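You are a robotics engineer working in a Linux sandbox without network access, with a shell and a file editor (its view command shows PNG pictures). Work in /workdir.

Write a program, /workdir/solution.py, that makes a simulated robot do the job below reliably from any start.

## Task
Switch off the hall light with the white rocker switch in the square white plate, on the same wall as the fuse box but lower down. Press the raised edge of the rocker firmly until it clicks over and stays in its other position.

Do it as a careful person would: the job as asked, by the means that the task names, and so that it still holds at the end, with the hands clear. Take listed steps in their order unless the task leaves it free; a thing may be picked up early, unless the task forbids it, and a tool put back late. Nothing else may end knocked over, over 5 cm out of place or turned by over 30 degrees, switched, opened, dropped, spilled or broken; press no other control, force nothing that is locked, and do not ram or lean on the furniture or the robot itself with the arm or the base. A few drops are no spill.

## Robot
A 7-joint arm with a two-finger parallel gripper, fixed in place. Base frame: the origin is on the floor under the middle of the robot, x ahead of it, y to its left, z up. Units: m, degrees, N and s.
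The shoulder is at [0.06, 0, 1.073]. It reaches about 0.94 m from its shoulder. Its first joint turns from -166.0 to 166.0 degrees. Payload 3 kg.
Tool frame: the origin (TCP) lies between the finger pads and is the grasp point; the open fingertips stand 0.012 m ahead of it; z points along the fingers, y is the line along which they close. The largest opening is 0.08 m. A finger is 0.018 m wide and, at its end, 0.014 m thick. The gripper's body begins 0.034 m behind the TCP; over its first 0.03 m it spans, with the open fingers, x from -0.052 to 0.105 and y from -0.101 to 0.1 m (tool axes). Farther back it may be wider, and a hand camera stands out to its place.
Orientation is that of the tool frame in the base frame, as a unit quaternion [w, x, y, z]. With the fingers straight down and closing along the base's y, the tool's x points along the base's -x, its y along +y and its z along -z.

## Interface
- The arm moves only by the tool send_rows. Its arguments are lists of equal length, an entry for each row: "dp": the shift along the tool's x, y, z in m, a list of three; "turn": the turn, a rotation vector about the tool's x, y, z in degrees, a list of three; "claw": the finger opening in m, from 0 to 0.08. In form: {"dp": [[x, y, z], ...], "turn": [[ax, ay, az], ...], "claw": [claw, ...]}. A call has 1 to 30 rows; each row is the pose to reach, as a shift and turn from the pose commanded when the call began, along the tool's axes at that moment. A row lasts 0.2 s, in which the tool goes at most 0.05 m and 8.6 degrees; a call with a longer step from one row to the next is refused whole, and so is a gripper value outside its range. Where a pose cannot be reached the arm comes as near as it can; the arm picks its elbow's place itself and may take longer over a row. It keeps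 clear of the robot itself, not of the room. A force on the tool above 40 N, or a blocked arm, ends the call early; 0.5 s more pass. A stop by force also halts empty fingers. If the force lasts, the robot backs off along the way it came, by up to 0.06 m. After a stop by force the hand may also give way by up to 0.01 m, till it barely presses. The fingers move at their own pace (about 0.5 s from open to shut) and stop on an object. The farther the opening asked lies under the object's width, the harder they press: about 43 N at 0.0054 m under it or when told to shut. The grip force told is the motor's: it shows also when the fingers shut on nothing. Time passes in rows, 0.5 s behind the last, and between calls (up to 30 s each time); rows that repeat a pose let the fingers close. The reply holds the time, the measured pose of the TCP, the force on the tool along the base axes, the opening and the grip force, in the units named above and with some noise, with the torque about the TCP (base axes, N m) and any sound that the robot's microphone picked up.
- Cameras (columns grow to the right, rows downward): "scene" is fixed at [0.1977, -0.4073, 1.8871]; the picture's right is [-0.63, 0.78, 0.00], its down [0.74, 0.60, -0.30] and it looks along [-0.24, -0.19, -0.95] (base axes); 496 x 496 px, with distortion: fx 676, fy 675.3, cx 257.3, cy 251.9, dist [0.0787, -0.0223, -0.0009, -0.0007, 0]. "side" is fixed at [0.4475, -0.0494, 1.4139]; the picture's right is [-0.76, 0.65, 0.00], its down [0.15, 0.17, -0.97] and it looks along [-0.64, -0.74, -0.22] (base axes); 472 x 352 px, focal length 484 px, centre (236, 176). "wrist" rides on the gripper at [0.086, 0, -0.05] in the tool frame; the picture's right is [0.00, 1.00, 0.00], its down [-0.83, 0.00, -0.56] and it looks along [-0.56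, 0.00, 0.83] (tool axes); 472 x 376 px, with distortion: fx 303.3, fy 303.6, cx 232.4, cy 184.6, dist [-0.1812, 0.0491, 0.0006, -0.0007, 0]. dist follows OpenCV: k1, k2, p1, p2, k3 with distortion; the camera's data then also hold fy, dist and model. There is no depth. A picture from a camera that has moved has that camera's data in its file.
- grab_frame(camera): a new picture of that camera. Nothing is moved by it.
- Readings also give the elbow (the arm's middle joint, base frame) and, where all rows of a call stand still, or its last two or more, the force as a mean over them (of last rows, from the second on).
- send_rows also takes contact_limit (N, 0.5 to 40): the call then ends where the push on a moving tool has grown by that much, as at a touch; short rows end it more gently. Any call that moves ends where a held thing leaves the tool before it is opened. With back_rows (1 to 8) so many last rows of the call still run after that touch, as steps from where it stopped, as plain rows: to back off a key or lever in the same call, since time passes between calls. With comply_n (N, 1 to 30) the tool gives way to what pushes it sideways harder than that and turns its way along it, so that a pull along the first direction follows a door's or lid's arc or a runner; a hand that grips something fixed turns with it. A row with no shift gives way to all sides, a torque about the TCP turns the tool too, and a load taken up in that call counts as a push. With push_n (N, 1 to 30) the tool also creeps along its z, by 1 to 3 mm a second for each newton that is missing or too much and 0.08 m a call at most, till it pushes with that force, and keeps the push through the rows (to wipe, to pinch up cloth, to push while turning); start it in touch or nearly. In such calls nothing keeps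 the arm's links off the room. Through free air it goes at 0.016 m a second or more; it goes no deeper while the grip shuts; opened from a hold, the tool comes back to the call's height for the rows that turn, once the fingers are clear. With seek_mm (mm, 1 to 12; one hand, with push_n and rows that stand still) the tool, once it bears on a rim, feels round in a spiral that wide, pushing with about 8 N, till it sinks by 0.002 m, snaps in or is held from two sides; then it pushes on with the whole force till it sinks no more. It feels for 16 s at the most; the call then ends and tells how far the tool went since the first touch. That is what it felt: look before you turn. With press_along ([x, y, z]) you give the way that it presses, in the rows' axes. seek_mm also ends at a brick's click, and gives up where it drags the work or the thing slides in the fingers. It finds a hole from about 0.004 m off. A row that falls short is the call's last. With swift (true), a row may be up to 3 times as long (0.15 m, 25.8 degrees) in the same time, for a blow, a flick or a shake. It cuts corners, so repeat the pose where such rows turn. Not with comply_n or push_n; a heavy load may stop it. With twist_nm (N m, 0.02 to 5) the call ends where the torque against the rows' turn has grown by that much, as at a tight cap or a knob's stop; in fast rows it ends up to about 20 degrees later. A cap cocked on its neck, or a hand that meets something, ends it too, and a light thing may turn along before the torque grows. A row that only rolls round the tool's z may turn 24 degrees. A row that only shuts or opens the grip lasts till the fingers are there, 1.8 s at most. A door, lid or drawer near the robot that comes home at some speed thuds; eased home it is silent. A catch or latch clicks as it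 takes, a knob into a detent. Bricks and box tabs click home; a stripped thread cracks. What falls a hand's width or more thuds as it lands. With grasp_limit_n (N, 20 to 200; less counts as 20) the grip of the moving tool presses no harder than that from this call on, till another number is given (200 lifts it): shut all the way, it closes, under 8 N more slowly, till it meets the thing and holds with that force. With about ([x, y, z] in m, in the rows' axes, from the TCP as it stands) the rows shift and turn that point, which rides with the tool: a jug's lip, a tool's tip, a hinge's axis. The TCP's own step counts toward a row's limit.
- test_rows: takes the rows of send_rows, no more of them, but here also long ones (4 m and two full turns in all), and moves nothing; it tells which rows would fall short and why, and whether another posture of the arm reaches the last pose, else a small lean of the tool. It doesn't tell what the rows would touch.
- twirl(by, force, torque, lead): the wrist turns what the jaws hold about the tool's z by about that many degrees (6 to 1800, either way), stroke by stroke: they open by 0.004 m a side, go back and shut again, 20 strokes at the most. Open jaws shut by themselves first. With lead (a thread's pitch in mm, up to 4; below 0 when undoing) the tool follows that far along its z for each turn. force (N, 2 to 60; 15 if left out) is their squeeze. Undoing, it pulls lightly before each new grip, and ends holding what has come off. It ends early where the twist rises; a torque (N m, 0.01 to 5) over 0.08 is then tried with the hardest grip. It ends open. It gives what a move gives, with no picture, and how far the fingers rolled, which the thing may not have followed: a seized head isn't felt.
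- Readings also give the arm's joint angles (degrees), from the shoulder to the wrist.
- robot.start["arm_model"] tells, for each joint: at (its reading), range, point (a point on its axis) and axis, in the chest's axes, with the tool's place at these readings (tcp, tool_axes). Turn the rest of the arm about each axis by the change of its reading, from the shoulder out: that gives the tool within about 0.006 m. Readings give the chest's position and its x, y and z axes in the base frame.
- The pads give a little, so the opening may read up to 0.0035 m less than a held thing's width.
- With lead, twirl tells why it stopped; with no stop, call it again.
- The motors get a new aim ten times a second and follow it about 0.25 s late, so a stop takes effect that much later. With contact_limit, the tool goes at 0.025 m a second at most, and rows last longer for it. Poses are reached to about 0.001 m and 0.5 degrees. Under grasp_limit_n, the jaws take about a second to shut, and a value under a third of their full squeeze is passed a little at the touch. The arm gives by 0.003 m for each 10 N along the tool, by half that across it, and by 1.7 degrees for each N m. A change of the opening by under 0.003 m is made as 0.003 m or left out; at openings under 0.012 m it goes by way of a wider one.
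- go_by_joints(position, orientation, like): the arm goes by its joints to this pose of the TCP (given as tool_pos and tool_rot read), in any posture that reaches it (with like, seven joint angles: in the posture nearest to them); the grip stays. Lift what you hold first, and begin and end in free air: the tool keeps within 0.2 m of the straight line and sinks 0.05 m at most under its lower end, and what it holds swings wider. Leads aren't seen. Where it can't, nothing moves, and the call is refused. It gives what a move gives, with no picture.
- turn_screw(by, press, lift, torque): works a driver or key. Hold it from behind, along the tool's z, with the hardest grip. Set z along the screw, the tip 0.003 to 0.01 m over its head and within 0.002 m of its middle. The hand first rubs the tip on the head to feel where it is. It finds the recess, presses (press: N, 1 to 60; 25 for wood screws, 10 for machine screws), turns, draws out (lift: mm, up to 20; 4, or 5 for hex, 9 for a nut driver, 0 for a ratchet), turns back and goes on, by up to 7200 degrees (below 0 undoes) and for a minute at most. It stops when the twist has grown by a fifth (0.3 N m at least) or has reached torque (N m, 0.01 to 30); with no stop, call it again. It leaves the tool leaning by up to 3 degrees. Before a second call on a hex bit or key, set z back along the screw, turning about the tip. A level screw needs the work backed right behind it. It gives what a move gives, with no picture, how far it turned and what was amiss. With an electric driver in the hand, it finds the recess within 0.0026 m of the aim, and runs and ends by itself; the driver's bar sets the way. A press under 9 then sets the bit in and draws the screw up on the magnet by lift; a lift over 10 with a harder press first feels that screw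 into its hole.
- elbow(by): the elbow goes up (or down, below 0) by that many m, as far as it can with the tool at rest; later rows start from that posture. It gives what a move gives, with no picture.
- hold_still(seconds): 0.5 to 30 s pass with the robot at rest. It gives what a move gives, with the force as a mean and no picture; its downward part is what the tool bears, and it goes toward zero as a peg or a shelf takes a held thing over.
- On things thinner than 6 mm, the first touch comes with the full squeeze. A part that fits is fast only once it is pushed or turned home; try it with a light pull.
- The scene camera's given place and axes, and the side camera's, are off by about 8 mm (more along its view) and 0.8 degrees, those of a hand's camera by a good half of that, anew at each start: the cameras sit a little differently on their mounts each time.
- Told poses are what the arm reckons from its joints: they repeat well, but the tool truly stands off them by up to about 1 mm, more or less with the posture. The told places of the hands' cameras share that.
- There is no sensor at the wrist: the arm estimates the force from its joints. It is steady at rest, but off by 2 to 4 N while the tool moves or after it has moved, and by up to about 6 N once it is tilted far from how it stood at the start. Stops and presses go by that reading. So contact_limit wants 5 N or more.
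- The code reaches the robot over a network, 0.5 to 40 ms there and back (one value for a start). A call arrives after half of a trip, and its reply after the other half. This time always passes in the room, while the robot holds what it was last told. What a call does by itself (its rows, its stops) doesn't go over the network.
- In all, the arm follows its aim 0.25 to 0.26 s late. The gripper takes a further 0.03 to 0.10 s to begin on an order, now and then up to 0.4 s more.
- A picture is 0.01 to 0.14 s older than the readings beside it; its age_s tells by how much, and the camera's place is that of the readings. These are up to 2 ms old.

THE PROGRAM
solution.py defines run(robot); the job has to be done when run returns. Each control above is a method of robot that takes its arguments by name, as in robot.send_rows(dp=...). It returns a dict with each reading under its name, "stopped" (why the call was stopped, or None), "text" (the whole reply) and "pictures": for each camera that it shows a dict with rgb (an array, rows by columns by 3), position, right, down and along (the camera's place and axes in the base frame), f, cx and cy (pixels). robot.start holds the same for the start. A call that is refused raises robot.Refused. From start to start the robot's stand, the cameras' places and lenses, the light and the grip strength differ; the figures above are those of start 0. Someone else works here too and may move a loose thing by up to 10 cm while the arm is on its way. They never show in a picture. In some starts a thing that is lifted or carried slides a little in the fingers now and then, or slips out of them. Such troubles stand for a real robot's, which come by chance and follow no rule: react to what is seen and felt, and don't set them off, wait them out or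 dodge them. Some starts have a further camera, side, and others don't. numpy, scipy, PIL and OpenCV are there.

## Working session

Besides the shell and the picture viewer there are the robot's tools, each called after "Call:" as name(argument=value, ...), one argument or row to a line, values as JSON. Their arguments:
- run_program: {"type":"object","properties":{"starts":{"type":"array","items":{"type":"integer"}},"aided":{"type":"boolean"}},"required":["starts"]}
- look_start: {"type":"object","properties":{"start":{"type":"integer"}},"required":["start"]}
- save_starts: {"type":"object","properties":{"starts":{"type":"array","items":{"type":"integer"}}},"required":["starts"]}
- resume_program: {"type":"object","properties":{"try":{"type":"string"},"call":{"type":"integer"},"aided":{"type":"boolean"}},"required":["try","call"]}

Start 0 reads:
time_s: 0.0
tool_pos: [-0.0548, -0.5267, 1.3036]
tool_rot: [0.001, 0.0, 1.0, 0.001]
wrist_force: [0.0, 0.0, 0.0]
wrist_torque: [0.0, 0.0, 0.0]
finger_gap: 0.08
gripper_force: 0.1
joint angles: [-101.7, -0.9, -0.5, 85.1, 0.1, 95.8, -102.3]
elbow: [0.043, -0.0761, 1.3899]
chest position: [-0.0001, 0.0002, 1.0729]
chest axes: [[1.0, -0.0004, 0.0], [0.0004, 1.0, 0.0], [0.0, 0.0, 1.0]]
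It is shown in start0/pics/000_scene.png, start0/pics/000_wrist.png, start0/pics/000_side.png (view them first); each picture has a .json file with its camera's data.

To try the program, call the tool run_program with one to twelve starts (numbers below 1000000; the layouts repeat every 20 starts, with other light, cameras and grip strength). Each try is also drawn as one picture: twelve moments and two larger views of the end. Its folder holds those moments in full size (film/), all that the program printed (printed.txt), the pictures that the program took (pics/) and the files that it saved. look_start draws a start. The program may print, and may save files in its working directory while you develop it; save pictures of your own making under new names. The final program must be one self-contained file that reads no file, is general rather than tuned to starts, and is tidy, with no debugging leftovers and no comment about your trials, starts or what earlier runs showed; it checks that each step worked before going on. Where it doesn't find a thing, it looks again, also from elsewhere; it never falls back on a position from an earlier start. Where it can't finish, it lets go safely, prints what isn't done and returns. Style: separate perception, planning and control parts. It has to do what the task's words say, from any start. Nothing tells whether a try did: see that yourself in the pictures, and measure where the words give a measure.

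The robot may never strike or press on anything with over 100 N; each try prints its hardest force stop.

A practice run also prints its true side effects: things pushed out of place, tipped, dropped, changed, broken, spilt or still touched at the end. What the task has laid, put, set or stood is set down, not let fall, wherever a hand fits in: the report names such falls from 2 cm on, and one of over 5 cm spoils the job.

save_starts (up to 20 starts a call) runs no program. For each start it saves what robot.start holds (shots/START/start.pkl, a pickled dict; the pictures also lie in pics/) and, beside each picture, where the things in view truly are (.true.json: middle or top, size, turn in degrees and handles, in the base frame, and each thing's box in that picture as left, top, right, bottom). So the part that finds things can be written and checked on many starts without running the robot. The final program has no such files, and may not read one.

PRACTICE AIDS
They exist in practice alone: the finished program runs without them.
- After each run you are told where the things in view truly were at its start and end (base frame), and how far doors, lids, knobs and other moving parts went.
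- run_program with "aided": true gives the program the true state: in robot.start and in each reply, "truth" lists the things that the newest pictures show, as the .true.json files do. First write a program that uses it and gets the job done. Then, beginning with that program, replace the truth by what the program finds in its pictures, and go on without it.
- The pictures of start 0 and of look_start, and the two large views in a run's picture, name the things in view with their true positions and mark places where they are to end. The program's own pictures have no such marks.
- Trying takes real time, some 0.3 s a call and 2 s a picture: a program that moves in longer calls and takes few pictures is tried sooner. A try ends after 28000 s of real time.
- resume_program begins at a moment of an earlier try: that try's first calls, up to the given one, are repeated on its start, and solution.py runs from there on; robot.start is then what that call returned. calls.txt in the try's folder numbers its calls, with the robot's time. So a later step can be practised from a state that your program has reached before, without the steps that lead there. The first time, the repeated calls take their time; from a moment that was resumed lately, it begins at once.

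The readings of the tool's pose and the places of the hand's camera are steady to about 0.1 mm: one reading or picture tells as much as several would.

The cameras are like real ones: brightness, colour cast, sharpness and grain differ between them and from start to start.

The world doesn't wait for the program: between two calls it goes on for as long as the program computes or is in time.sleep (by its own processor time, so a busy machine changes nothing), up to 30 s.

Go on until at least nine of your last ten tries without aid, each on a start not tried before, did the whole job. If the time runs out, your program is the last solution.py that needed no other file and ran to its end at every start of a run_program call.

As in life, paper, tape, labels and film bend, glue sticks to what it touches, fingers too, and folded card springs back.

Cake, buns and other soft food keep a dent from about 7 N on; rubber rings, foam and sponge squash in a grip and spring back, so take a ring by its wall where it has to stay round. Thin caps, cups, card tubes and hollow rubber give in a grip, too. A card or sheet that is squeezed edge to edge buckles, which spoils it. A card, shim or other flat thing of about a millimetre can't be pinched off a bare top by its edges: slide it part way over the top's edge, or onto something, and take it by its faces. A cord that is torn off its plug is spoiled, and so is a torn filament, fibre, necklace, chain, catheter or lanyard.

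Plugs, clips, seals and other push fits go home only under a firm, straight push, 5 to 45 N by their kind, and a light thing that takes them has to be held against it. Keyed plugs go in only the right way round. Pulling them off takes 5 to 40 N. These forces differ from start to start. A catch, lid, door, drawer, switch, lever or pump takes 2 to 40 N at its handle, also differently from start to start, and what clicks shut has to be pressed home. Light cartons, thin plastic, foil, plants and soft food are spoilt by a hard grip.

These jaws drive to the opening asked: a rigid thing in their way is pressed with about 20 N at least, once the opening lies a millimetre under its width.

```bash
cd /workdir; ls -laR . | head -50; for f in start0/pics/*.json; do echo $f; cat $f; echo; done
```

```text
.:
total 16
drwxr-xr-x  4 agent agent 4096 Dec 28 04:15 .
drwxr-xr-x 22 root  root  4096 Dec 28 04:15 ..
drwxr-xr-x  2 agent agent 4096 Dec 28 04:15 pics
drwxr-xr-x  3 agent agent 4096 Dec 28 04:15 start0

./pics:
total 8
drwxr-xr-x 2 agent agent 4096 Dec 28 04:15 .
drwxr-xr-x 4 agent agent 4096 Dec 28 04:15 ..

./start0:
total 12
drwxr-xr-x 3 agent agent 4096 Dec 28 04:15 .
drwxr-xr-x 4 agent agent 4096 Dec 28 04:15 ..
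drwxr-xr-x 2 agent agent 4096 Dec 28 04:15 pics

./start0/pics:
total 716
drwxr-xr-x 2 agent agent   4096 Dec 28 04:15 .
drwxr-xr-x 3 agent agent   4096 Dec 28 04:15 ..
-rw-r--r-- 1 agent agent    278 Jan  1  1970 000_scene.json
-rw-r--r-- 1 agent agent 279547 Jan  1  1970 000_scene.png
-rw-r--r-- 1 agent agent    198 Jan  1  1970 000_side.json
-rw-r--r-- 1 agent agent 224830 Jan  1  1970 000_side.png
-rw-r--r-- 1 agent agent    276 Jan  1  1970 000_wrist.json
-rw-r--r-- 1 agent agent 200898 Jan  1  1970 000_wrist.png
start0/pics/000_scene.json
{"position": [0.1977, -0.4073, 1.8871], "right": [-0.6261, 0.7798, 0.0], "down": [0.7432, 0.5967, -0.3026], "along": [-0.236, -0.1895, -0.9531], "f": 676.0, "cx": 257.3, "cy": 251.9, "fy": 675.3, "dist": [0.0787, -0.0223, -0.0009, -0.0007, 0], "model": "radial", "age_s": 0.039}
start0/pics/000_side.json
{"position": [0.4475, -0.0494, 1.4139], "right": [-0.7586, 0.6515, 0.0], "down": [0.1459, 0.1699, -0.9746], "along": [-0.635, -0.7394, -0.2239], "f": 483.6, "cx": 236.0, "cy": 176.0, "age_s": 0.048}
start0/pics/000_wrist.json
{"position": [-0.1412, -0.5276, 1.3543], "right": [0.0011, 1.0, 0.0015], "down": [0.8256, -0.0018, 0.5643], "along": [0.5643, 0.0006, -0.8256], "f": 303.3, "cx": 232.4, "cy": 184.6, "fy": 303.6, "dist": [-0.1812, 0.0491, 0.0006, -0.0007, 0], "model": "radial", "age_s": 0.032}
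```

View /workdir/start0/pics/000_scene.png

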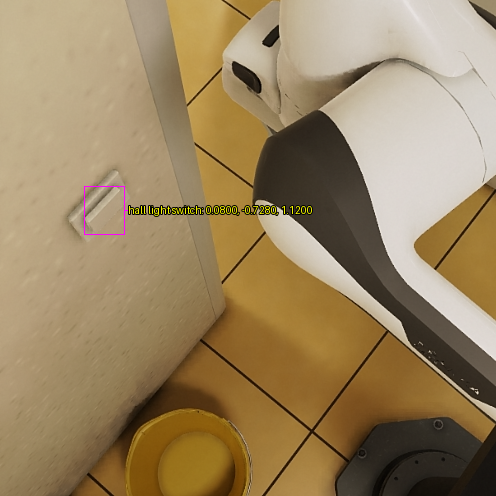

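View /workdir/start0/pics/000_wrist.png

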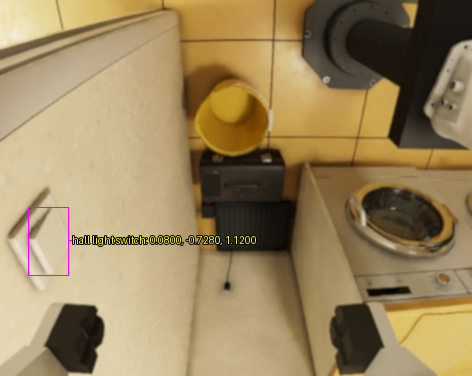

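View /workdir/start0/pics/000_side.png

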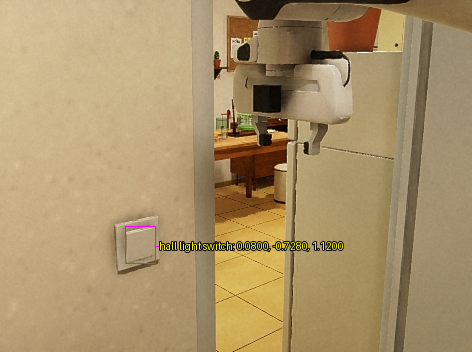

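Call:
save_starts(
  starts=[0,1,2,3,4,5,6,7,8,9,10,11,12,13,14,15,16,17,18,19],
)

```text
shots/0: start.pkl, pics/000_scene.true.json, pics/000_wrist.true.json, pics/000_side.true.json
shots/1: start.pkl, pics/000_scene.true.json, pics/000_wrist.true.json, pics/000_side.true.json
shots/2: start.pkl, pics/000_scene.true.json, pics/000_wrist.true.json, pics/000_side.true.json
shots/3: start.pkl, pics/000_scene.true.json, pics/000_wrist.true.json, pics/000_side.true.json
shots/4: start.pkl, pics/000_scene.true.json, pics/000_wrist.true.json, pics/000_side.true.json
shots/5: start.pkl, pics/000_scene.true.json, pics/000_wrist.true.json, pics/000_side.true.json
shots/6: start.pkl, pics/000_scene.true.json, pics/000_wrist.true.json, pics/000_side.true.json
shots/7: start.pkl, pics/000_scene.true.json, pics/000_wrist.true.json, pics/000_side.true.json
shots/8: start.pkl, pics/000_scene.true.json, pics/000_wrist.true.json, pics/000_side.true.json
shots/9: start.pkl, pics/000_scene.true.json, pics/000_wrist.true.json, pics/000_side.true.json
shots/10: start.pkl, pics/000_scene.true.json, pics/000_wrist.true.json, pics/000_side.true.json
shots/11: start.pkl, pics/000_scene.true.json, pics/000_wrist.true.json, pics/000_side.true.json
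shots/12: start.pkl, pics/000_scene.true.json, pics/000_wrist.true.json, pics/000_side.true.json
shots/13: start.pkl, pics/000_scene.true.json, pics/000_wrist.true.json, pics/000_side.true.json
shots/14: start.pkl, pics/000_scene.true.json, pics/000_wrist.true.json, pics/000_side.true.json
shots/15: start.pkl, pics/000_scene.true.json, pics/000_wrist.true.json, pics/000_side.true.json
shots/16: start.pkl, pics/000_scene.true.json, pics/000_wrist.true.json, pics/000_side.true.json
shots/17: start.pkl, pics/000_scene.true.json, pics/000_wrist.true.json, pics/000_side.true.json
shots/18: start.pkl, pics/000_scene.true.json, pics/000_wrist.true.json, pics/000_side.true.json
shots/19: start.pkl, pics/000_scene.true.json, pics/000_wrist.true.json, pics/000_side.true.json
```

```bash
cd /workdir; ls -R shots/0 shots/1; cat shots/0/pics/*.true.json; python3 -c "
import pickle,numpy as np
np.set_printoptions(precision=4,suppress=True)
d=pickle.load(open('shots/0/start.pkl','rb'))
for k,v in d.items():
    if k=='pictures':
        for c,p in v.items(): print(c,{a:(b if a!='rgb' else b.shape) for a,b in p.items()})
    else: print(k,v)
import json
for s in range(20):
    d=pickle.load(open(f'shots/{s}/start.pkl','rb'))
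    print(s,d['tool_pos'],d['tool_rot'],list(d['pictures']))
    for c in d['pictures']:
        print('   ',c,d['pictures'][c]['position'],d['pictures'][c]['rgb'].shape,open(f'shots/{s}/pics/000_{c}.true.json').read().replace('\n','').replace('  ',''))
"; nproc; python3 -c "import cv2,scipy,numpy;print(cv2.__version__,scipy.__version__,numpy.__version__)"; pip list 2>/dev/null
```

```text
shots/0:
pics
start.pkl

shots/0/pics:
000_scene.json
000_scene.png
000_scene.true.json
000_side.json
000_side.png
000_side.true.json
000_wrist.json
000_wrist.png
000_wrist.true.json

shots/1:
pics
start.pkl

shots/1/pics:
000_scene.json
000_scene.png
000_scene.true.json
000_side.json
000_side.png
000_side.true.json
000_wrist.json
000_wrist.png
000_wrist.true.json
{"time_s": 0.0, "things": [{"name": "hall light switch", "centre": [0.08, -0.728, 1.12], "handles": [[0.08, -0.722, 1.136], [0.08, -0.726, 1.103]], "moves": "turns", "axis": [-1.0, 0.0, 0.0], "pivot": [0.08, -0.729, 1.12], "now": 7.0, "shut_open": [-7.0, 7.0], "box": [84, 186, 124, 234]}]}{"time_s": 0.0, "things": [{"name": "hall light switch", "centre": [0.08, -0.728, 1.12], "handles": [[0.08, -0.722, 1.136], [0.08, -0.726, 1.103]], "moves": "turns", "axis": [-1.0, 0.0, 0.0], "pivot": [0.08, -0.729, 1.12], "now": 7.0, "shut_open": [-7.0, 7.0], "box": [125, 226, 155, 263]}]}{"time_s": 0.0, "things": [{"name": "hall light switch", "centre": [0.08, -0.728, 1.12], "handles": [[0.08, -0.722, 1.136], [0.08, -0.726, 1.103]], "moves": "turns", "axis": [-1.0, 0.0, 0.0], "pivot": [0.08, -0.729, 1.12], "now": 7.0, "shut_open": [-7.0, 7.0], "box": [28, 207, 68, 275]}]}stopped None
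text time_s: 0.0
tool_pos: [-0.0548, -0.5267, 1.3036]
tool_rot: [0.001, 0.0, 1.0, 0.001]
wrist_force: [0.0, 0.0, 0.0]
wrist_torque: [0.0, 0.0, 0.0]
finger_gap: 0.08
gripper_force: 0.1
joint angles: [-101.7, -0.9, -0.5, 85.1, 0.1, 95.8, -102.3]
elbow: [0.043, -0.0761, 1.3899]
chest position: [-0.0001, 0.0002, 1.0729]
chest axes: [[1.0, -0.0004, 0.0], [0.0004, 1.0, 0.0], [0.0, 0.0, 1.0]]
time_s 0.0
tool_pos [-0.0548, -0.5267, 1.3036]
tool_rot [0.001, 0.0, 1.0, 0.001]
wrist_force [0.0, 0.0, 0.0]
wrist_torque [0.0, 0.0, 0.0]
finger_gap 0.08
gripper_force 0.1
joint angles [-101.7, -0.9, -0.5, 85.1, 0.1, 95.8, -102.3]
elbow [0.043, -0.0761, 1.3899]
chest position [-0.0001, 0.0002, 1.0729]
chest axes [[1.0, -0.0004, 0.0], [0.0004, 1.0, 0.0], [0.0, 0.0, 1.0]]
scene {'position': array([ 0.1977, -0.4073,  1.8871]), 'right': array([-0.6261,  0.7798,  0.    ]), 'down': array([ 0.7432,  0.5967, -0.3026]), 'along': array([-0.236 , -0.1895, -0.9531]), 'f': 676.0, 'cx': 257.3, 'cy': 251.9, 'fy': 675.3, 'dist': array([ 0.0787, -0.0223, -0.0009, -0.0007,  0.    ]), 'model': 'radial', 'age_s': 0.039, 'rgb': (496, 496, 3)}
wrist {'position': array([-0.1412, -0.5276,  1.3543]), 'right': array([0.0011, 1.    , 0.0015]), 'down': array([ 0.8256, -0.0018,  0.5643]), 'along': array([ 0.5643,  0.0006, -0.8256]), 'f': 303.3, 'cx': 232.4, 'cy': 184.6, 'fy': 303.6, 'dist': array([-0.1812,  0.0491,  0.0006, -0.0007,  0.    ]), 'model': 'radial', 'age_s': 0.032, 'rgb': (376, 472, 3)}
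side {'position': array([ 0.4475, -0.0494,  1.4139]), 'right': array([-0.7586,  0.6515,  0.    ]), 'down': array([ 0.1459,  0.1699, -0.9746]), 'along': array([-0.635 , -0.7394, -0.2239]), 'f': 483.6, 'cx': 236.0, 'cy': 176.0, 'age_s': 0.048, 'rgb': (352, 472, 3)}
arm_model {'at': [-101.74, -0.9, -0.54, 85.14, 0.06, 95.85, -102.28], 'range': [[-164.0, 164.0], [-99.0, 99.0], [-164.0, 164.0], [6.0, 174.0], [-164.0, 164.0], [-33.0, 179.0], [-209.0, 119.0]], 'point': [[0.06, 0.0, 0.0], [0.06, 0.0, 0.0], [0.061, 0.0048, 0.316], [0.0435, -0.0758, 0.3173], [-0.036, -0.441, 0.4378], [-0.036, -0.441, 0.4378], [-0.0546, -0.5269, 0.3307]], 'axis': [[0.0, 0.0, 1.0], [0.9791, -0.2035, 0.0], [0.0032, 0.0153, 0.9999], [0.9771, -0.2126, 0.0001], [-0.2115, -0.9722, 0.1003], [0.9772, -0.2125, 0.0011], [0.0015, 0.0014, -1.0]], 'slides': [False, False, False, False, False, False, False], 'tcp': [-0.0544, -0.5267, 0.2307], 'tool_axes': [[-1.0, -0.0002, -0.0015], [-0.0002, 1.0, 0.0014], [0.0015, 0.0014, -1.0]]}
0 [-0.0548, -0.5267, 1.3036] [0.001, 0.0, 1.0, 0.001] ['scene', 'wrist', 'side']
    scene [ 0.1977 -0.4073  1.8871] (496, 496, 3) {"time_s": 0.0, "things": [{"name": "hall light switch", "centre": [0.08, -0.728, 1.12], "handles": [[0.08, -0.722, 1.136], [0.08, -0.726, 1.103]], "moves": "turns", "axis": [-1.0, 0.0, 0.0], "pivot": [0.08, -0.729, 1.12], "now": 7.0, "shut_open": [-7.0, 7.0], "box": [84, 186, 124, 234]}]}
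    wrist [-0.1412 -0.5276  1.3543] (376, 472, 3) {"time_s": 0.0, "things": [{"name": "hall light switch", "centre": [0.08, -0.728, 1.12], "handles": [[0.08, -0.722, 1.136], [0.08, -0.726, 1.103]], "moves": "turns", "axis": [-1.0, 0.0, 0.0], "pivot": [0.08, -0.729, 1.12], "now": 7.0, "shut_open": [-7.0, 7.0], "box": [28, 207, 68, 275]}]}
    side [ 0.4475 -0.0494  1.4139] (352, 472, 3) {"time_s": 0.0, "things": [{"name": "hall light switch", "centre": [0.08, -0.728, 1.12], "handles": [[0.08, -0.722, 1.136], [0.08, -0.726, 1.103]], "moves": "turns", "axis": [-1.0, 0.0, 0.0], "pivot": [0.08, -0.729, 1.12], "now": 7.0, "shut_open": [-7.0, 7.0], "box": [125, 226, 155, 263]}]}
1 [-0.1917, -0.4265, 1.2978] [0.0, 0.001, 1.0, 0.0] ['scene', 'wrist', 'side']
    scene [-0.2367 -0.626   1.9245] (496, 496, 3) {"time_s": 0.0, "things": [{"name": "hall light switch", "centre": [0.03, -0.778, 1.12], "handles": [[0.03, -0.772, 1.136], [0.03, -0.776, 1.103]], "moves": "turns", "axis": [-1.0, 0.0, 0.0], "pivot": [0.03, -0.779, 1.12], "now": 7.0, "shut_open": [-7.0, 7.0], "box": [420, 286, 435, 341]}]}
    wrist [-0.2773 -0.4257  1.3486] (376, 472, 3) {"time_s": 0.0, "things": [{"name": "hall light switch", "centre": [0.03, -0.778, 1.12], "handles": [[0.03, -0.772, 1.136], [0.03, -0.776, 1.103]], "moves": "turns", "axis": [-1.0, 0.0, 0.0], "pivot": [0.03, -0.779, 1.12], "now": 7.0, "shut_open": [-7.0, 7.0], "box": [-19, 249, 2, 305]}]}
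    side [ 0.5075 -0.3128  1.489 ] (352, 472, 3) {"time_s": 0.0, "things": [{"name": "hall light switch", "centre": [0.03, -0.778, 1.12], "handles": [[0.03, -0.772, 1.136], [0.03, -0.776, 1.103]], "moves": "turns", "axis": [-1.0, 0.0, 0.0], "pivot": [0.03, -0.779, 1.12], "now": 7.0, "shut_open": [-7.0, 7.0], "box": [88, 231, 116, 277]}]}
2 [-0.2183, -0.4332, 1.3479] [-0.001, 0.0, 1.0, 0.0] ['scene', 'wrist', 'side']
    scene [ 0.1453 -0.4162  1.8953] (496, 496, 3) {"time_s": 0.0, "things": [{"name": "hall light switch", "centre": [0.03, -0.728, 1.12], "handles": [[0.03, -0.722, 1.136], [0.03, -0.726, 1.103]], "moves": "turns", "axis": [-1.0, 0.0, 0.0], "pivot": [0.03, -0.729, 1.12], "now": 7.0, "shut_open": [-7.0, 7.0], "box": [104, 174, 142, 221]}]}
    wrist [-0.3044 -0.4339  1.399 ] (376, 472, 3) {"time_s": 0.0, "things": [{"name": "hall light switch", "centre": [0.03, -0.728, 1.12], "handles": [[0.03, -0.722, 1.136], [0.03, -0.726, 1.103]], "moves": "turns", "axis": [-1.0, 0.0, 0.0], "pivot": [0.03, -0.729, 1.12], "now": 7.0, "shut_open": [-7.0, 7.0], "box": [21, 241, 53, 293]}]}
    side [ 0.4933 -0.184   1.3798] (352, 472, 3) {"time_s": 0.0, "things": [{"name": "hall light switch", "centre": [0.03, -0.728, 1.12], "handles": [[0.03, -0.722, 1.136], [0.03, -0.726, 1.103]], "moves": "turns", "axis": [-1.0, 0.0, 0.0], "pivot": [0.03, -0.729, 1.12], "now": 7.0, "shut_open": [-7.0, 7.0], "box": [94, 240, 125, 283]}]}
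3 [-0.0399, -0.4143, 1.2699] [0.0, 0.0, 1.0, 0.0] ['scene', 'wrist', 'side']
    scene [ 0.1078 -0.5659  1.9188] (496, 496, 3) {"time_s": 0.0, "things": [{"name": "hall light switch", "centre": [0.08, -0.728, 1.12], "handles": [[0.08, -0.722, 1.136], [0.08, -0.726, 1.103]], "moves": "turns", "axis": [-1.0, 0.0, 0.0], "pivot": [0.08, -0.729, 1.12], "now": 7.0, "shut_open": [-7.0, 7.0], "box": [119, 381, 160, 420]}]}
    wrist [-0.1268 -0.4137  1.3206] (376, 472, 3) {"time_s": 0.0, "things": [{"name": "hall light switch", "centre": [0.08, -0.728, 1.12], "handles": [[0.08, -0.722, 1.136], [0.08, -0.726, 1.103]], "moves": "turns", "axis": [-1.0, 0.0, 0.0], "pivot": [0.08, -0.729, 1.12], "now": 7.0, "shut_open": [-7.0, 7.0]}]}
    side [ 0.5685 -0.2232  1.481 ] (352, 472, 3) {"time_s": 0.0, "things": [{"name": "hall light switch", "centre": [0.08, -0.728, 1.12], "handles": [[0.08, -0.722, 1.136], [0.08, -0.726, 1.103]], "moves": "turns", "axis": [-1.0, 0.0, 0.0], "pivot": [0.08, -0.729, 1.12], "now": 7.0, "shut_open": [-7.0, 7.0], "box": [94, 234, 122, 278]}]}
4 [0.0003, -0.4542, 1.3502] [0.0, 0.0, 1.0, 0.0] ['scene', 'wrist', 'side']
    scene [ 0.1043 -0.5174  1.9082] (496, 496, 3) {"time_s": 0.0, "things": [{"name": "hall light switch", "centre": [0.03, -0.778, 1.12], "handles": [[0.03, -0.772, 1.136], [0.03, -0.776, 1.103]], "moves": "turns", "axis": [-1.0, 0.0, 0.0], "pivot": [0.03, -0.779, 1.12], "now": 7.0, "shut_open": [-7.0, 7.0], "box": [94, 164, 129, 212]}]}
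    wrist [-0.0857 -0.4549  1.4009] (376, 472, 3) {"time_s": 0.0, "things": [{"name": "hall light switch", "centre": [0.03, -0.778, 1.12], "handles": [[0.03, -0.772, 1.136], [0.03, -0.776, 1.103]], "moves": "turns", "axis": [-1.0, 0.0, 0.0], "pivot": [0.03, -0.779, 1.12], "now": 7.0, "shut_open": [-7.0, 7.0]}]}
    side [-0.623  -0.7483  1.3703] (352, 472, 3) {"time_s": 0.0, "things": [{"name": "hall light switch", "centre": [0.03, -0.778, 1.12], "handles": [[0.03, -0.772, 1.136], [0.03, -0.776, 1.103]], "moves": "turns", "axis": [-1.0, 0.0, 0.0], "pivot": [0.03, -0.779, 1.12], "now": 7.0, "shut_open": [-7.0, 7.0], "box": [364, 246, 372, 298]}]}
5 [0.2498, -0.4196, 1.3428] [0.001, 0.0, 1.0, 0.0] ['scene', 'wrist', 'side']
    scene [-0.1077 -0.4979  1.8952] (496, 496, 3) {"time_s": 0.0, "things": [{"name": "hall light switch", "centre": [0.03, -0.728, 1.12], "handles": [[0.03, -0.722, 1.136], [0.03, -0.726, 1.103]], "moves": "turns", "axis": [-1.0, 0.0, 0.0], "pivot": [0.03, -0.729, 1.12], "now": 7.0, "shut_open": [-7.0, 7.0], "box": [435, 317, 461, 373]}, {"name": "fuse box cover", "centre": [0.55, -0.626, 1.357], "handles": [[0.55, -0.612, 1.295]], "moves": "turns", "axis": [1.0, 0.0, 0.0], "pivot": [0.55, -0.664, 1.423], "now": -0.0, "shut_open": [0.0, 100.0]}]}
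    wrist [ 0.1638 -0.4187  1.3938] (376, 472, 3) {"time_s": 0.0, "things": [{"name": "hall light switch", "centre": [0.03, -0.728, 1.12], "handles": [[0.03, -0.722, 1.136], [0.03, -0.726, 1.103]], "moves": "turns", "axis": [-1.0, 0.0, 0.0], "pivot": [0.03, -0.729, 1.12], "now": 7.0, "shut_open": [-7.0, 7.0]}, {"name": "fuse box cover", "centre": [0.55, -0.626, 1.357], "handles": [[0.55, -0.612, 1.295]], "moves": "turns", "axis": [1.0, 0.0, 0.0], "pivot": [0.55, -0.664, 1.423], "now": -0.0, "shut_open": [0.0, 100.0]}]}
    side [-0.3719 -0.0823  1.3515] (352, 472, 3) {"time_s": 0.0, "things": [{"name": "hall light switch", "centre": [0.03, -0.728, 1.12], "handles": [[0.03, -0.722, 1.136], [0.03, -0.726, 1.103]], "moves": "turns", "axis": [-1.0, 0.0, 0.0], "pivot": [0.03, -0.729, 1.12], "now": 7.0, "shut_open": [-7.0, 7.0], "box": [345, 233, 377, 273]}, {"name": "fuse box cover", "centre": [0.55, -0.626, 1.357], "handles": [[0.55, -0.612, 1.295]], "moves": "turns", "axis": [1.0, 0.0, 0.0], "pivot": [0.55, -0.664, 1.423], "now": -0.0, "shut_open": [0.0, 100.0], "box": [93, 66, 183, 134]}]}
6 [0.0532, -0.4823, 1.3649] [0.0, 0.0, 1.0, 0.0] ['scene', 'wrist', 'side']
    scene [-0.1344 -0.4753  1.8837] (496, 496, 3) {"time_s": 0.0, "things": [{"name": "hall light switch", "centre": [0.08, -0.728, 1.12], "handles": [[0.08, -0.722, 1.136], [0.08, -0.726, 1.103]], "moves": "turns", "axis": [-1.0, 0.0, 0.0], "pivot": [0.08, -0.729, 1.12], "now": 7.0, "shut_open": [-7.0, 7.0], "box": [411, 244, 435, 300]}]}
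    wrist [-0.0339 -0.4824  1.4154] (376, 472, 3) {"time_s": 0.0, "things": [{"name": "hall light switch", "centre": [0.08, -0.728, 1.12], "handles": [[0.08, -0.722, 1.136], [0.08, -0.726, 1.103]], "moves": "turns", "axis": [-1.0, 0.0, 0.0], "pivot": [0.08, -0.729, 1.12], "now": 7.0, "shut_open": [-7.0, 7.0], "box": [-4, 91, 42, 153]}]}
    side [-0.541  -0.2922  1.3776] (352, 472, 3) {"time_s": 0.0, "things": [{"name": "hall light switch", "centre": [0.08, -0.728, 1.12], "handles": [[0.08, -0.722, 1.136], [0.08, -0.726, 1.103]], "moves": "turns", "axis": [-1.0, 0.0, 0.0], "pivot": [0.08, -0.729, 1.12], "now": 7.0, "shut_open": [-7.0, 7.0], "box": [348, 237, 372, 280]}]}
7 [0.3337, -0.3933, 1.3291] [0.001, -0.001, 1.0, 0.0] ['scene', 'wrist', 'side']
    scene [ 0.0239 -0.3547  1.9084] (496, 496, 3) {"time_s": 0.0, "things": [{"name": "hall light switch", "centre": [0.03, -0.778, 1.12], "handles": [[0.03, -0.772, 1.136], [0.03, -0.776, 1.103]], "moves": "turns", "axis": [-1.0, 0.0, 0.0], "pivot": [0.03, -0.779, 1.12], "now": 7.0, "shut_open": [-7.0, 7.0], "box": [399, 184, 436, 216]}, {"name": "fuse box oven breaker", "centre": [0.46, -0.697, 1.379], "handles": [[0.46, -0.693, 1.38]], "moves": "turns", "axis": [1.0, 0.0, 0.0], "pivot": [0.46, -0.708, 1.372], "now": 28.0, "shut_open": [-28.0, 28.0]}, {"name": "fuse box cover", "centre": [0.55, -0.676, 1.357], "handles": [[0.55, -0.662, 1.295]], "moves": "turns", "axis": [1.0, 0.0, 0.0], "pivot": [0.55, -0.714, 1.423], "now": -0.0, "shut_open": [0.0, 100.0], "box": [84, -8, 200, 50]}]}
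    wrist [ 0.2475 -0.3928  1.3795] (376, 472, 3) {"time_s": 0.0, "things": [{"name": "hall light switch", "centre": [0.03, -0.778, 1.12], "handles": [[0.03, -0.772, 1.136], [0.03, -0.776, 1.103]], "moves": "turns", "axis": [-1.0, 0.0, 0.0], "pivot": [0.03, -0.779, 1.12], "now": 7.0, "shut_open": [-7.0, 7.0]}, {"name": "fuse box oven breaker", "centre": [0.46, -0.697, 1.379], "handles": [[0.46, -0.693, 1.38]], "moves": "turns", "axis": [1.0, 0.0, 0.0], "pivot": [0.46, -0.708, 1.372], "now": 28.0, "shut_open": [-28.0, 28.0]}, {"name": "fuse box cover", "centre": [0.55, -0.676, 1.357], "handles": [[0.55, -0.662, 1.295]], "moves": "turns", "axis": [1.0, 0.0, 0.0], "pivot": [0.55, -0.714, 1.423], "now": -0.0, "shut_open": [0.0, 100.0]}]}
    side [-0.5152 -0.5549  1.4253] (352, 472, 3) {"time_s": 0.0, "things": [{"name": "hall light switch", "centre": [0.03, -0.778, 1.12], "handles": [[0.03, -0.772, 1.136], [0.03, -0.776, 1.103]], "moves": "turns", "axis": [-1.0, 0.0, 0.0], "pivot": [0.03, -0.779, 1.12], "now": 7.0, "shut_open": [-7.0, 7.0], "box": [383, 251, 403, 309]}, {"name": "fuse box oven breaker", "centre": [0.46, -0.697, 1.379], "handles": [[0.46, -0.693, 1.38]], "moves": "turns", "axis": [1.0, 0.0, 0.0], "pivot": [0.46, -0.708, 1.372], "now": 28.0, "shut_open": [-28.0, 28.0], "box": [284, 49, 293, 56]}, {"name": "fuse box cover", "centre": [0.55, -0.676, 1.357], "handles": [[0.55, -0.662, 1.295]], "moves": "turns", "axis": [1.0, 0.0, 0.0], "pivot": [0.55, -0.714, 1.423], "now": -0.0, "shut_open": [0.0, 100.0], "box": [262, 28, 304, 100]}]}
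8 [0.0815, -0.4723, 1.2779] [0.0, 0.0, 1.0, 0.0] ['scene', 'wrist', 'side']
    scene [-0.0241 -0.5575  1.9143] (496, 496, 3) {"time_s": 0.0, "things": [{"name": "hall light switch", "centre": [0.03, -0.728, 1.12], "handles": [[0.03, -0.722, 1.136], [0.03, -0.726, 1.103]], "moves": "turns", "axis": [-1.0, 0.0, 0.0], "pivot": [0.03, -0.729, 1.12], "now": 7.0, "shut_open": [-7.0, 7.0], "box": [374, 333, 409, 375]}]}
    wrist [-0.0035 -0.4721  1.3288] (376, 472, 3) {"time_s": 0.0, "things": [{"name": "hall light switch", "centre": [0.03, -0.728, 1.12], "handles": [[0.03, -0.722, 1.136], [0.03, -0.726, 1.103]], "moves": "turns", "axis": [-1.0, 0.0, 0.0], "pivot": [0.03, -0.729, 1.12], "now": 7.0, "shut_open": [-7.0, 7.0]}]}
    side [-0.5306 -0.3514  1.5219] (352, 472, 3) {"time_s": 0.0, "things": [{"name": "hall light switch", "centre": [0.03, -0.728, 1.12], "handles": [[0.03, -0.722, 1.136], [0.03, -0.726, 1.103]], "moves": "turns", "axis": [-1.0, 0.0, 0.0], "pivot": [0.03, -0.729, 1.12], "now": 7.0, "shut_open": [-7.0, 7.0], "box": [358, 229, 380, 275]}]}
9 [0.2836, -0.2913, 1.3004] [0.0, 0.001, 1.0, -0.001] ['scene', 'wrist', 'side']
    scene [ 0.3231 -0.4854  1.9405] (496, 496, 3) {"time_s": 0.0, "things": [{"name": "hall light switch", "centre": [0.08, -0.728, 1.12], "handles": [[0.08, -0.722, 1.136], [0.08, -0.726, 1.103]], "moves": "turns", "axis": [-1.0, 0.0, 0.0], "pivot": [0.08, -0.729, 1.12], "now": 7.0, "shut_open": [-7.0, 7.0], "box": [79, 261, 99, 313]}]}
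    wrist [ 0.197  -0.2901  1.3514] (376, 472, 3) {"time_s": 0.0, "things": [{"name": "hall light switch", "centre": [0.08, -0.728, 1.12], "handles": [[0.08, -0.722, 1.136], [0.08, -0.726, 1.103]], "moves": "turns", "axis": [-1.0, 0.0, 0.0], "pivot": [0.08, -0.729, 1.12], "now": 7.0, "shut_open": [-7.0, 7.0]}]}
    side [-0.4238 -0.1924  1.4797] (352, 472, 3) {"time_s": 0.0, "things": [{"name": "hall light switch", "centre": [0.08, -0.728, 1.12], "handles": [[0.08, -0.722, 1.136], [0.08, -0.726, 1.103]], "moves": "turns", "axis": [-1.0, 0.0, 0.0], "pivot": [0.08, -0.729, 1.12], "now": 7.0, "shut_open": [-7.0, 7.0], "box": [387, 230, 415, 274]}]}
10 [-0.2592, -0.41, 1.3396] [-0.001, 0.0, 1.0, 0.0] ['scene', 'wrist', 'side']
    scene [ 0.0385 -0.5713  1.9427] (496, 496, 3) {"time_s": 0.0, "things": [{"name": "hall light switch", "centre": [0.03, -0.778, 1.12], "handles": [[0.03, -0.772, 1.136], [0.03, -0.776, 1.103]], "moves": "turns", "axis": [-1.0, 0.0, 0.0], "pivot": [0.03, -0.779, 1.12], "now": 7.0, "shut_open": [-7.0, 7.0], "box": [88, 389, 104, 437]}]}
    wrist [-0.3454 -0.4111  1.3905] (376, 472, 3) {"time_s": 0.0, "things": [{"name": "hall light switch", "centre": [0.03, -0.778, 1.12], "handles": [[0.03, -0.772, 1.136], [0.03, -0.776, 1.103]], "moves": "turns", "axis": [-1.0, 0.0, 0.0], "pivot": [0.03, -0.779, 1.12], "now": 7.0, "shut_open": [-7.0, 7.0], "box": [-12, 259, 23, 308]}]}
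    side [ 0.5117 -0.2877  1.3903] (352, 472, 3) {"time_s": 0.0, "things": [{"name": "hall light switch", "centre": [0.03, -0.778, 1.12], "handles": [[0.03, -0.772, 1.136], [0.03, -0.776, 1.103]], "moves": "turns", "axis": [-1.0, 0.0, 0.0], "pivot": [0.03, -0.779, 1.12], "now": 7.0, "shut_open": [-7.0, 7.0], "box": [67, 244, 98, 291]}]}
11 [-0.028, -0.5365, 1.2756] [0.0, 0.001, 1.0, 0.0] ['scene', 'wrist', 'side']
    scene [ 0.1723 -0.5385  2.255 ] (496, 496, 3) {"time_s": 0.0, "things": [{"name": "hall light switch", "centre": [0.03, -0.728, 1.12], "handles": [[0.03, -0.722, 1.136], [0.03, -0.726, 1.103]], "moves": "turns", "axis": [-1.0, 0.0, 0.0], "pivot": [0.03, -0.729, 1.12], "now": 7.0, "shut_open": [-7.0, 7.0], "box": [131, 257, 140, 292]}]}
    wrist [-0.1134 -0.5364  1.3266] (376, 472, 3) {"time_s": 0.0, "things": [{"name": "hall light switch", "centre": [0.03, -0.728, 1.12], "handles": [[0.03, -0.722, 1.136], [0.03, -0.726, 1.103]], "moves": "turns", "axis": [-1.0, 0.0, 0.0], "pivot": [0.03, -0.729, 1.12], "now": 7.0, "shut_open": [-7.0, 7.0], "box": [-4, 148, 48, 230]}]}
    side [ 0.4631 -0.1076  1.4675] (352, 472, 3) {"time_s": 0.0, "things": [{"name": "hall light switch", "centre": [0.03, -0.728, 1.12], "handles": [[0.03, -0.722, 1.136], [0.03, -0.726, 1.103]], "moves": "turns", "axis": [-1.0, 0.0, 0.0], "pivot": [0.03, -0.729, 1.12], "now": 7.0, "shut_open": [-7.0, 7.0], "box": [119, 226, 148, 265]}]}
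12 [0.081, -0.4272, 1.3026] [0.0, 0.0, 1.0, 0.0] ['scene', 'wrist', 'side']
    scene [-0.0904 -0.3732  1.8665] (496, 496, 3) {"time_s": 0.0, "things": [{"name": "hall light switch", "centre": [0.03, -0.778, 1.12], "handles": [[0.03, -0.772, 1.136], [0.03, -0.776, 1.103]], "moves": "turns", "axis": [-1.0, 0.0, 0.0], "pivot": [0.03, -0.779, 1.12], "now": 7.0, "shut_open": [-7.0, 7.0], "box": [334, 151, 377, 192]}]}
    wrist [-0.0052 -0.4266  1.3533] (376, 472, 3) {"time_s": 0.0, "things": [{"name": "hall light switch", "centre": [0.03, -0.778, 1.12], "handles": [[0.03, -0.772, 1.136], [0.03, -0.776, 1.103]], "moves": "turns", "axis": [-1.0, 0.0, 0.0], "pivot": [0.03, -0.779, 1.12], "now": 7.0, "shut_open": [-7.0, 7.0]}]}
    side [ 0.6612 -0.5438  1.5178] (352, 472, 3) {"time_s": 0.0, "things": [{"name": "hall light switch", "centre": [0.03, -0.778, 1.12], "handles": [[0.03, -0.772, 1.136], [0.03, -0.776, 1.103]], "moves": "turns", "axis": [-1.0, 0.0, 0.0], "pivot": [0.03, -0.779, 1.12], "now": 7.0, "shut_open": [-7.0, 7.0], "box": [105, 231, 120, 279]}]}
13 [-0.151, -0.4118, 1.3338] [0.0, 0.0, 1.0, 0.0] ['scene', 'wrist', 'side']
    scene [-0.0006 -0.5114  1.9319] (496, 496, 3) {"time_s": 0.0, "things": [{"name": "hall light switch", "centre": [0.03, -0.728, 1.12], "handles": [[0.03, -0.722, 1.136], [0.03, -0.726, 1.103]], "moves": "turns", "axis": [-1.0, 0.0, 0.0], "pivot": [0.03, -0.729, 1.12], "now": 7.0, "shut_open": [-7.0, 7.0], "box": [410, 185, 435, 230]}]}
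    wrist [-0.2372 -0.4112  1.3846] (376, 472, 3) {"time_s": 0.0, "things": [{"name": "hall light switch", "centre": [0.03, -0.728, 1.12], "handles": [[0.03, -0.722, 1.136], [0.03, -0.726, 1.103]], "moves": "turns", "axis": [-1.0, 0.0, 0.0], "pivot": [0.03, -0.729, 1.12], "now": 7.0, "shut_open": [-7.0, 7.0], "box": [-19, 210, 21, 267]}]}
    side [-0.6789 -0.7695  1.4357] (352, 472, 3) {"time_s": 0.0, "things": [{"name": "hall light switch", "centre": [0.03, -0.728, 1.12], "handles": [[0.03, -0.722, 1.136], [0.03, -0.726, 1.103]], "moves": "turns", "axis": [-1.0, 0.0, 0.0], "pivot": [0.03, -0.729, 1.12], "now": 7.0, "shut_open": [-7.0, 7.0], "box": [356, 237, 364, 283]}]}
14 [0.2463, -0.2989, 1.3116] [0.001, 0.0, 1.0, 0.0] ['scene', 'wrist', 'side']
    scene [-0.114  -0.5498  1.9378] (496, 496, 3) {"time_s": 0.0, "things": [{"name": "hall light switch", "centre": [0.03, -0.778, 1.12], "handles": [[0.03, -0.772, 1.136], [0.03, -0.776, 1.103]], "moves": "turns", "axis": [-1.0, 0.0, 0.0], "pivot": [0.03, -0.779, 1.12], "now": 7.0, "shut_open": [-7.0, 7.0], "box": [432, 349, 445, 399]}]}
    wrist [ 0.1592 -0.2985  1.3623] (376, 472, 3) {"time_s": 0.0, "things": [{"name": "hall light switch", "centre": [0.03, -0.778, 1.12], "handles": [[0.03, -0.772, 1.136], [0.03, -0.776, 1.103]], "moves": "turns", "axis": [-1.0, 0.0, 0.0], "pivot": [0.03, -0.779, 1.12], "now": 7.0, "shut_open": [-7.0, 7.0]}]}
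    side [-0.4343 -0.1679  1.524 ] (352, 472, 3) {"time_s": 0.0, "things": [{"name": "hall light switch", "centre": [0.03, -0.778, 1.12], "handles": [[0.03, -0.772, 1.136], [0.03, -0.776, 1.103]], "moves": "turns", "axis": [-1.0, 0.0, 0.0], "pivot": [0.03, -0.779, 1.12], "now": 7.0, "shut_open": [-7.0, 7.0], "box": [383, 221, 411, 262]}]}
15 [0.3083, -0.4435, 1.2828] [0.0, 0.001, 1.0, 0.0] ['scene', 'wrist', 'side']
    scene [ 0.1128 -0.4213  1.9423] (496, 496, 3) {"time_s": 0.0, "things": [{"name": "hall light switch", "centre": [0.03, -0.728, 1.12], "handles": [[0.03, -0.722, 1.136], [0.03, -0.726, 1.103]], "moves": "turns", "axis": [-1.0, 0.0, 0.0], "pivot": [0.03, -0.729, 1.12], "now": 7.0, "shut_open": [-7.0, 7.0], "box": [109, 143, 148, 184]}, {"name": "fuse box cover", "centre": [0.55, -0.627, 1.357], "handles": [[0.55, -0.612, 1.295]], "moves": "turns", "axis": [1.0, 0.0, 0.0], "pivot": [0.55, -0.664, 1.423], "now": -0.0, "shut_open": [0.0, 100.0]}]}
    wrist [ 0.2231 -0.4437  1.3338] (376, 472, 3) {"time_s": 0.0, "things": [{"name": "hall light switch", "centre": [0.03, -0.728, 1.12], "handles": [[0.03, -0.722, 1.136], [0.03, -0.726, 1.103]], "moves": "turns", "axis": [-1.0, 0.0, 0.0], "pivot": [0.03, -0.729, 1.12], "now": 7.0, "shut_open": [-7.0, 7.0]}, {"name": "fuse box cover", "centre": [0.55, -0.627, 1.357], "handles": [[0.55, -0.612, 1.295]], "moves": "turns", "axis": [1.0, 0.0, 0.0], "pivot": [0.55, -0.664, 1.423], "now": -0.0, "shut_open": [0.0, 100.0]}]}
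    side [-0.3786 -0.1747  1.5104] (352, 472, 3) {"time_s": 0.0, "things": [{"name": "hall light switch", "centre": [0.03, -0.728, 1.12], "handles": [[0.03, -0.722, 1.136], [0.03, -0.726, 1.103]], "moves": "turns", "axis": [-1.0, 0.0, 0.0], "pivot": [0.03, -0.729, 1.12], "now": 7.0, "shut_open": [-7.0, 7.0], "box": [350, 221, 381, 264]}, {"name": "fuse box cover", "centre": [0.55, -0.627, 1.357], "handles": [[0.55, -0.612, 1.295]], "moves": "turns", "axis": [1.0, 0.0, 0.0], "pivot": [0.55, -0.664, 1.423], "now": -0.0, "shut_open": [0.0, 100.0], "box": [127, 18, 197, 97]}]}
16 [-0.0891, -0.4814, 1.2855] [0.0, 0.0, 1.0, 0.0] ['scene', 'wrist', 'side']
    scene [ 0.0324 -0.627   1.9216] (496, 496, 3) {"time_s": 0.0, "things": [{"name": "hall light switch", "centre": [0.03, -0.778, 1.12], "handles": [[0.03, -0.772, 1.136], [0.03, -0.776, 1.103]], "moves": "turns", "axis": [-1.0, 0.0, 0.0], "pivot": [0.03, -0.779, 1.12], "now": 7.0, "shut_open": [-7.0, 7.0], "box": [225, 90, 273, 100]}]}
    wrist [-0.1753 -0.4821  1.3362] (376, 472, 3) {"time_s": 0.0, "things": [{"name": "hall light switch", "centre": [0.03, -0.778, 1.12], "handles": [[0.03, -0.772, 1.136], [0.03, -0.776, 1.103]], "moves": "turns", "axis": [-1.0, 0.0, 0.0], "pivot": [0.03, -0.779, 1.12], "now": 7.0, "shut_open": [-7.0, 7.0], "box": [-20, 220, -11, 247]}]}
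    side [ 0.4968 -0.2013  1.4162] (352, 472, 3) {"time_s": 0.0, "things": [{"name": "hall light switch", "centre": [0.03, -0.778, 1.12], "handles": [[0.03, -0.772, 1.136], [0.03, -0.776, 1.103]], "moves": "turns", "axis": [-1.0, 0.0, 0.0], "pivot": [0.03, -0.779, 1.12], "now": 7.0, "shut_open": [-7.0, 7.0], "box": [100, 232, 130, 273]}]}
17 [0.2584, -0.429, 1.3039] [0.0, 0.0, 1.0, 0.0] ['scene', 'wrist', 'side']
    scene [ 0.0729 -0.4755  1.9363] (496, 496, 3) {"time_s": 0.0, "things": [{"name": "hall light switch", "centre": [0.03, -0.728, 1.12], "handles": [[0.03, -0.722, 1.136], [0.03, -0.726, 1.103]], "moves": "turns", "axis": [-1.0, 0.0, 0.0], "pivot": [0.03, -0.729, 1.12], "now": 7.0, "shut_open": [-7.0, 7.0], "box": [100, 146, 138, 189]}, {"name": "fuse box cover", "centre": [0.55, -0.626, 1.357], "handles": [[0.55, -0.612, 1.295]], "moves": "turns", "axis": [1.0, 0.0, 0.0], "pivot": [0.55, -0.664, 1.423], "now": -0.0, "shut_open": [0.0, 100.0]}]}
    wrist [ 0.1713 -0.429   1.3547] (376, 472, 3) {"time_s": 0.0, "things": [{"name": "hall light switch", "centre": [0.03, -0.728, 1.12], "handles": [[0.03, -0.722, 1.136], [0.03, -0.726, 1.103]], "moves": "turns", "axis": [-1.0, 0.0, 0.0], "pivot": [0.03, -0.729, 1.12], "now": 7.0, "shut_open": [-7.0, 7.0]}, {"name": "fuse box cover", "centre": [0.55, -0.626, 1.357], "handles": [[0.55, -0.612, 1.295]], "moves": "turns", "axis": [1.0, 0.0, 0.0], "pivot": [0.55, -0.664, 1.423], "now": -0.0, "shut_open": [0.0, 100.0]}]}
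    side [-0.4973 -0.2883  1.3554] (352, 472, 3) {"time_s": 0.0, "things": [{"name": "hall light switch", "centre": [0.03, -0.728, 1.12], "handles": [[0.03, -0.722, 1.136], [0.03, -0.726, 1.103]], "moves": "turns", "axis": [-1.0, 0.0, 0.0], "pivot": [0.03, -0.729, 1.12], "now": 7.0, "shut_open": [-7.0, 7.0], "box": [358, 244, 387, 291]}, {"name": "fuse box cover", "centre": [0.55, -0.626, 1.357], "handles": [[0.55, -0.612, 1.295]], "moves": "turns", "axis": [1.0, 0.0, 0.0], "pivot": [0.55, -0.664, 1.423], "now": -0.0, "shut_open": [0.0, 100.0], "box": [169, 64, 229, 131]}]}
18 [0.2095, -0.3684, 1.2669] [0.0, 0.0, 1.0, 0.0] ['scene', 'wrist', 'side']
    scene [-0.0985 -0.474   1.9056] (496, 496, 3) {"time_s": 0.0, "things": [{"name": "hall light switch", "centre": [0.03, -0.778, 1.12], "handles": [[0.03, -0.772, 1.136], [0.03, -0.776, 1.103]], "moves": "turns", "axis": [-1.0, 0.0, 0.0], "pivot": [0.03, -0.779, 1.12], "now": 7.0, "shut_open": [-7.0, 7.0], "box": [407, 210, 436, 257]}]}
    wrist [ 0.1227 -0.3684  1.3177] (376, 472, 3) {"time_s": 0.0, "things": [{"name": "hall light switch", "centre": [0.03, -0.778, 1.12], "handles": [[0.03, -0.772, 1.136], [0.03, -0.776, 1.103]], "moves": "turns", "axis": [-1.0, 0.0, 0.0], "pivot": [0.03, -0.779, 1.12], "now": 7.0, "shut_open": [-7.0, 7.0]}]}
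    side [-0.534  -0.5383  1.5015] (352, 472, 3) {"time_s": 0.0, "things": [{"name": "hall light switch", "centre": [0.03, -0.778, 1.12], "handles": [[0.03, -0.772, 1.136], [0.03, -0.776, 1.103]], "moves": "turns", "axis": [-1.0, 0.0, 0.0], "pivot": [0.03, -0.779, 1.12], "now": 7.0, "shut_open": [-7.0, 7.0], "box": [367, 244, 385, 296]}]}
19 [0.0627, -0.5402, 1.2622] [0.0, 0.001, 1.0, 0.0] ['scene', 'wrist', 'side']
    scene [-0.0257 -0.502   1.9135] (496, 496, 3) {"time_s": 0.0, "things": [{"name": "hall light switch", "centre": [0.03, -0.728, 1.12], "handles": [[0.03, -0.722, 1.136], [0.03, -0.726, 1.103]], "moves": "turns", "axis": [-1.0, 0.0, 0.0], "pivot": [0.03, -0.729, 1.12], "now": 7.0, "shut_open": [-7.0, 7.0], "box": [405, 188, 432, 236]}]}
    wrist [-0.0234 -0.5413  1.3131] (376, 472, 3) {"time_s": 0.0, "things": [{"name": "hall light switch", "centre": [0.03, -0.728, 1.12], "handles": [[0.03, -0.722, 1.136], [0.03, -0.726, 1.103]], "moves": "turns", "axis": [-1.0, 0.0, 0.0], "pivot": [0.03, -0.729, 1.12], "now": 7.0, "shut_open": [-7.0, 7.0], "box": [-20, 63, 7, 134]}]}
    side [-0.5105 -0.2036  1.4197] (352, 472, 3) {"time_s": 0.0, "things": [{"name": "hall light switch", "centre": [0.03, -0.728, 1.12], "handles": [[0.03, -0.722, 1.136], [0.03, -0.726, 1.103]], "moves": "turns", "axis": [-1.0, 0.0, 0.0], "pivot": [0.03, -0.729, 1.12], "now": 7.0, "shut_open": [-7.0, 7.0], "box": [336, 231, 362, 272]}]}
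2
4.12.0 1.16.1 2.3.5
```

```bash
cd /workdir; mkdir -p dev; cat > dev/mont.py <<'E'
import pickle,numpy as np,cv2,sys
for cam in ['scene','side','wrist']:
    ims=[]
    for s in range(20):
        d=pickle.load(open(f'shots/{s}/start.pkl','rb'))
        im=d['pictures'][cam]['rgb'][:,:,::-1].copy()
        im=cv2.resize(im,None,fx=.8,fy=.8,interpolation=cv2.INTER_AREA)
        cv2.putText(im,str(s),(5,20),0,.7,(0,0,255),2)
        ims.append(im)
    cv2.imwrite(f'dev/m_{cam}.png',np.vstack([np.hstack(ims[i*5:i*5+5]) for i in range(4)]))
E
python3 dev/mont.py
```

```text
(no output)
```

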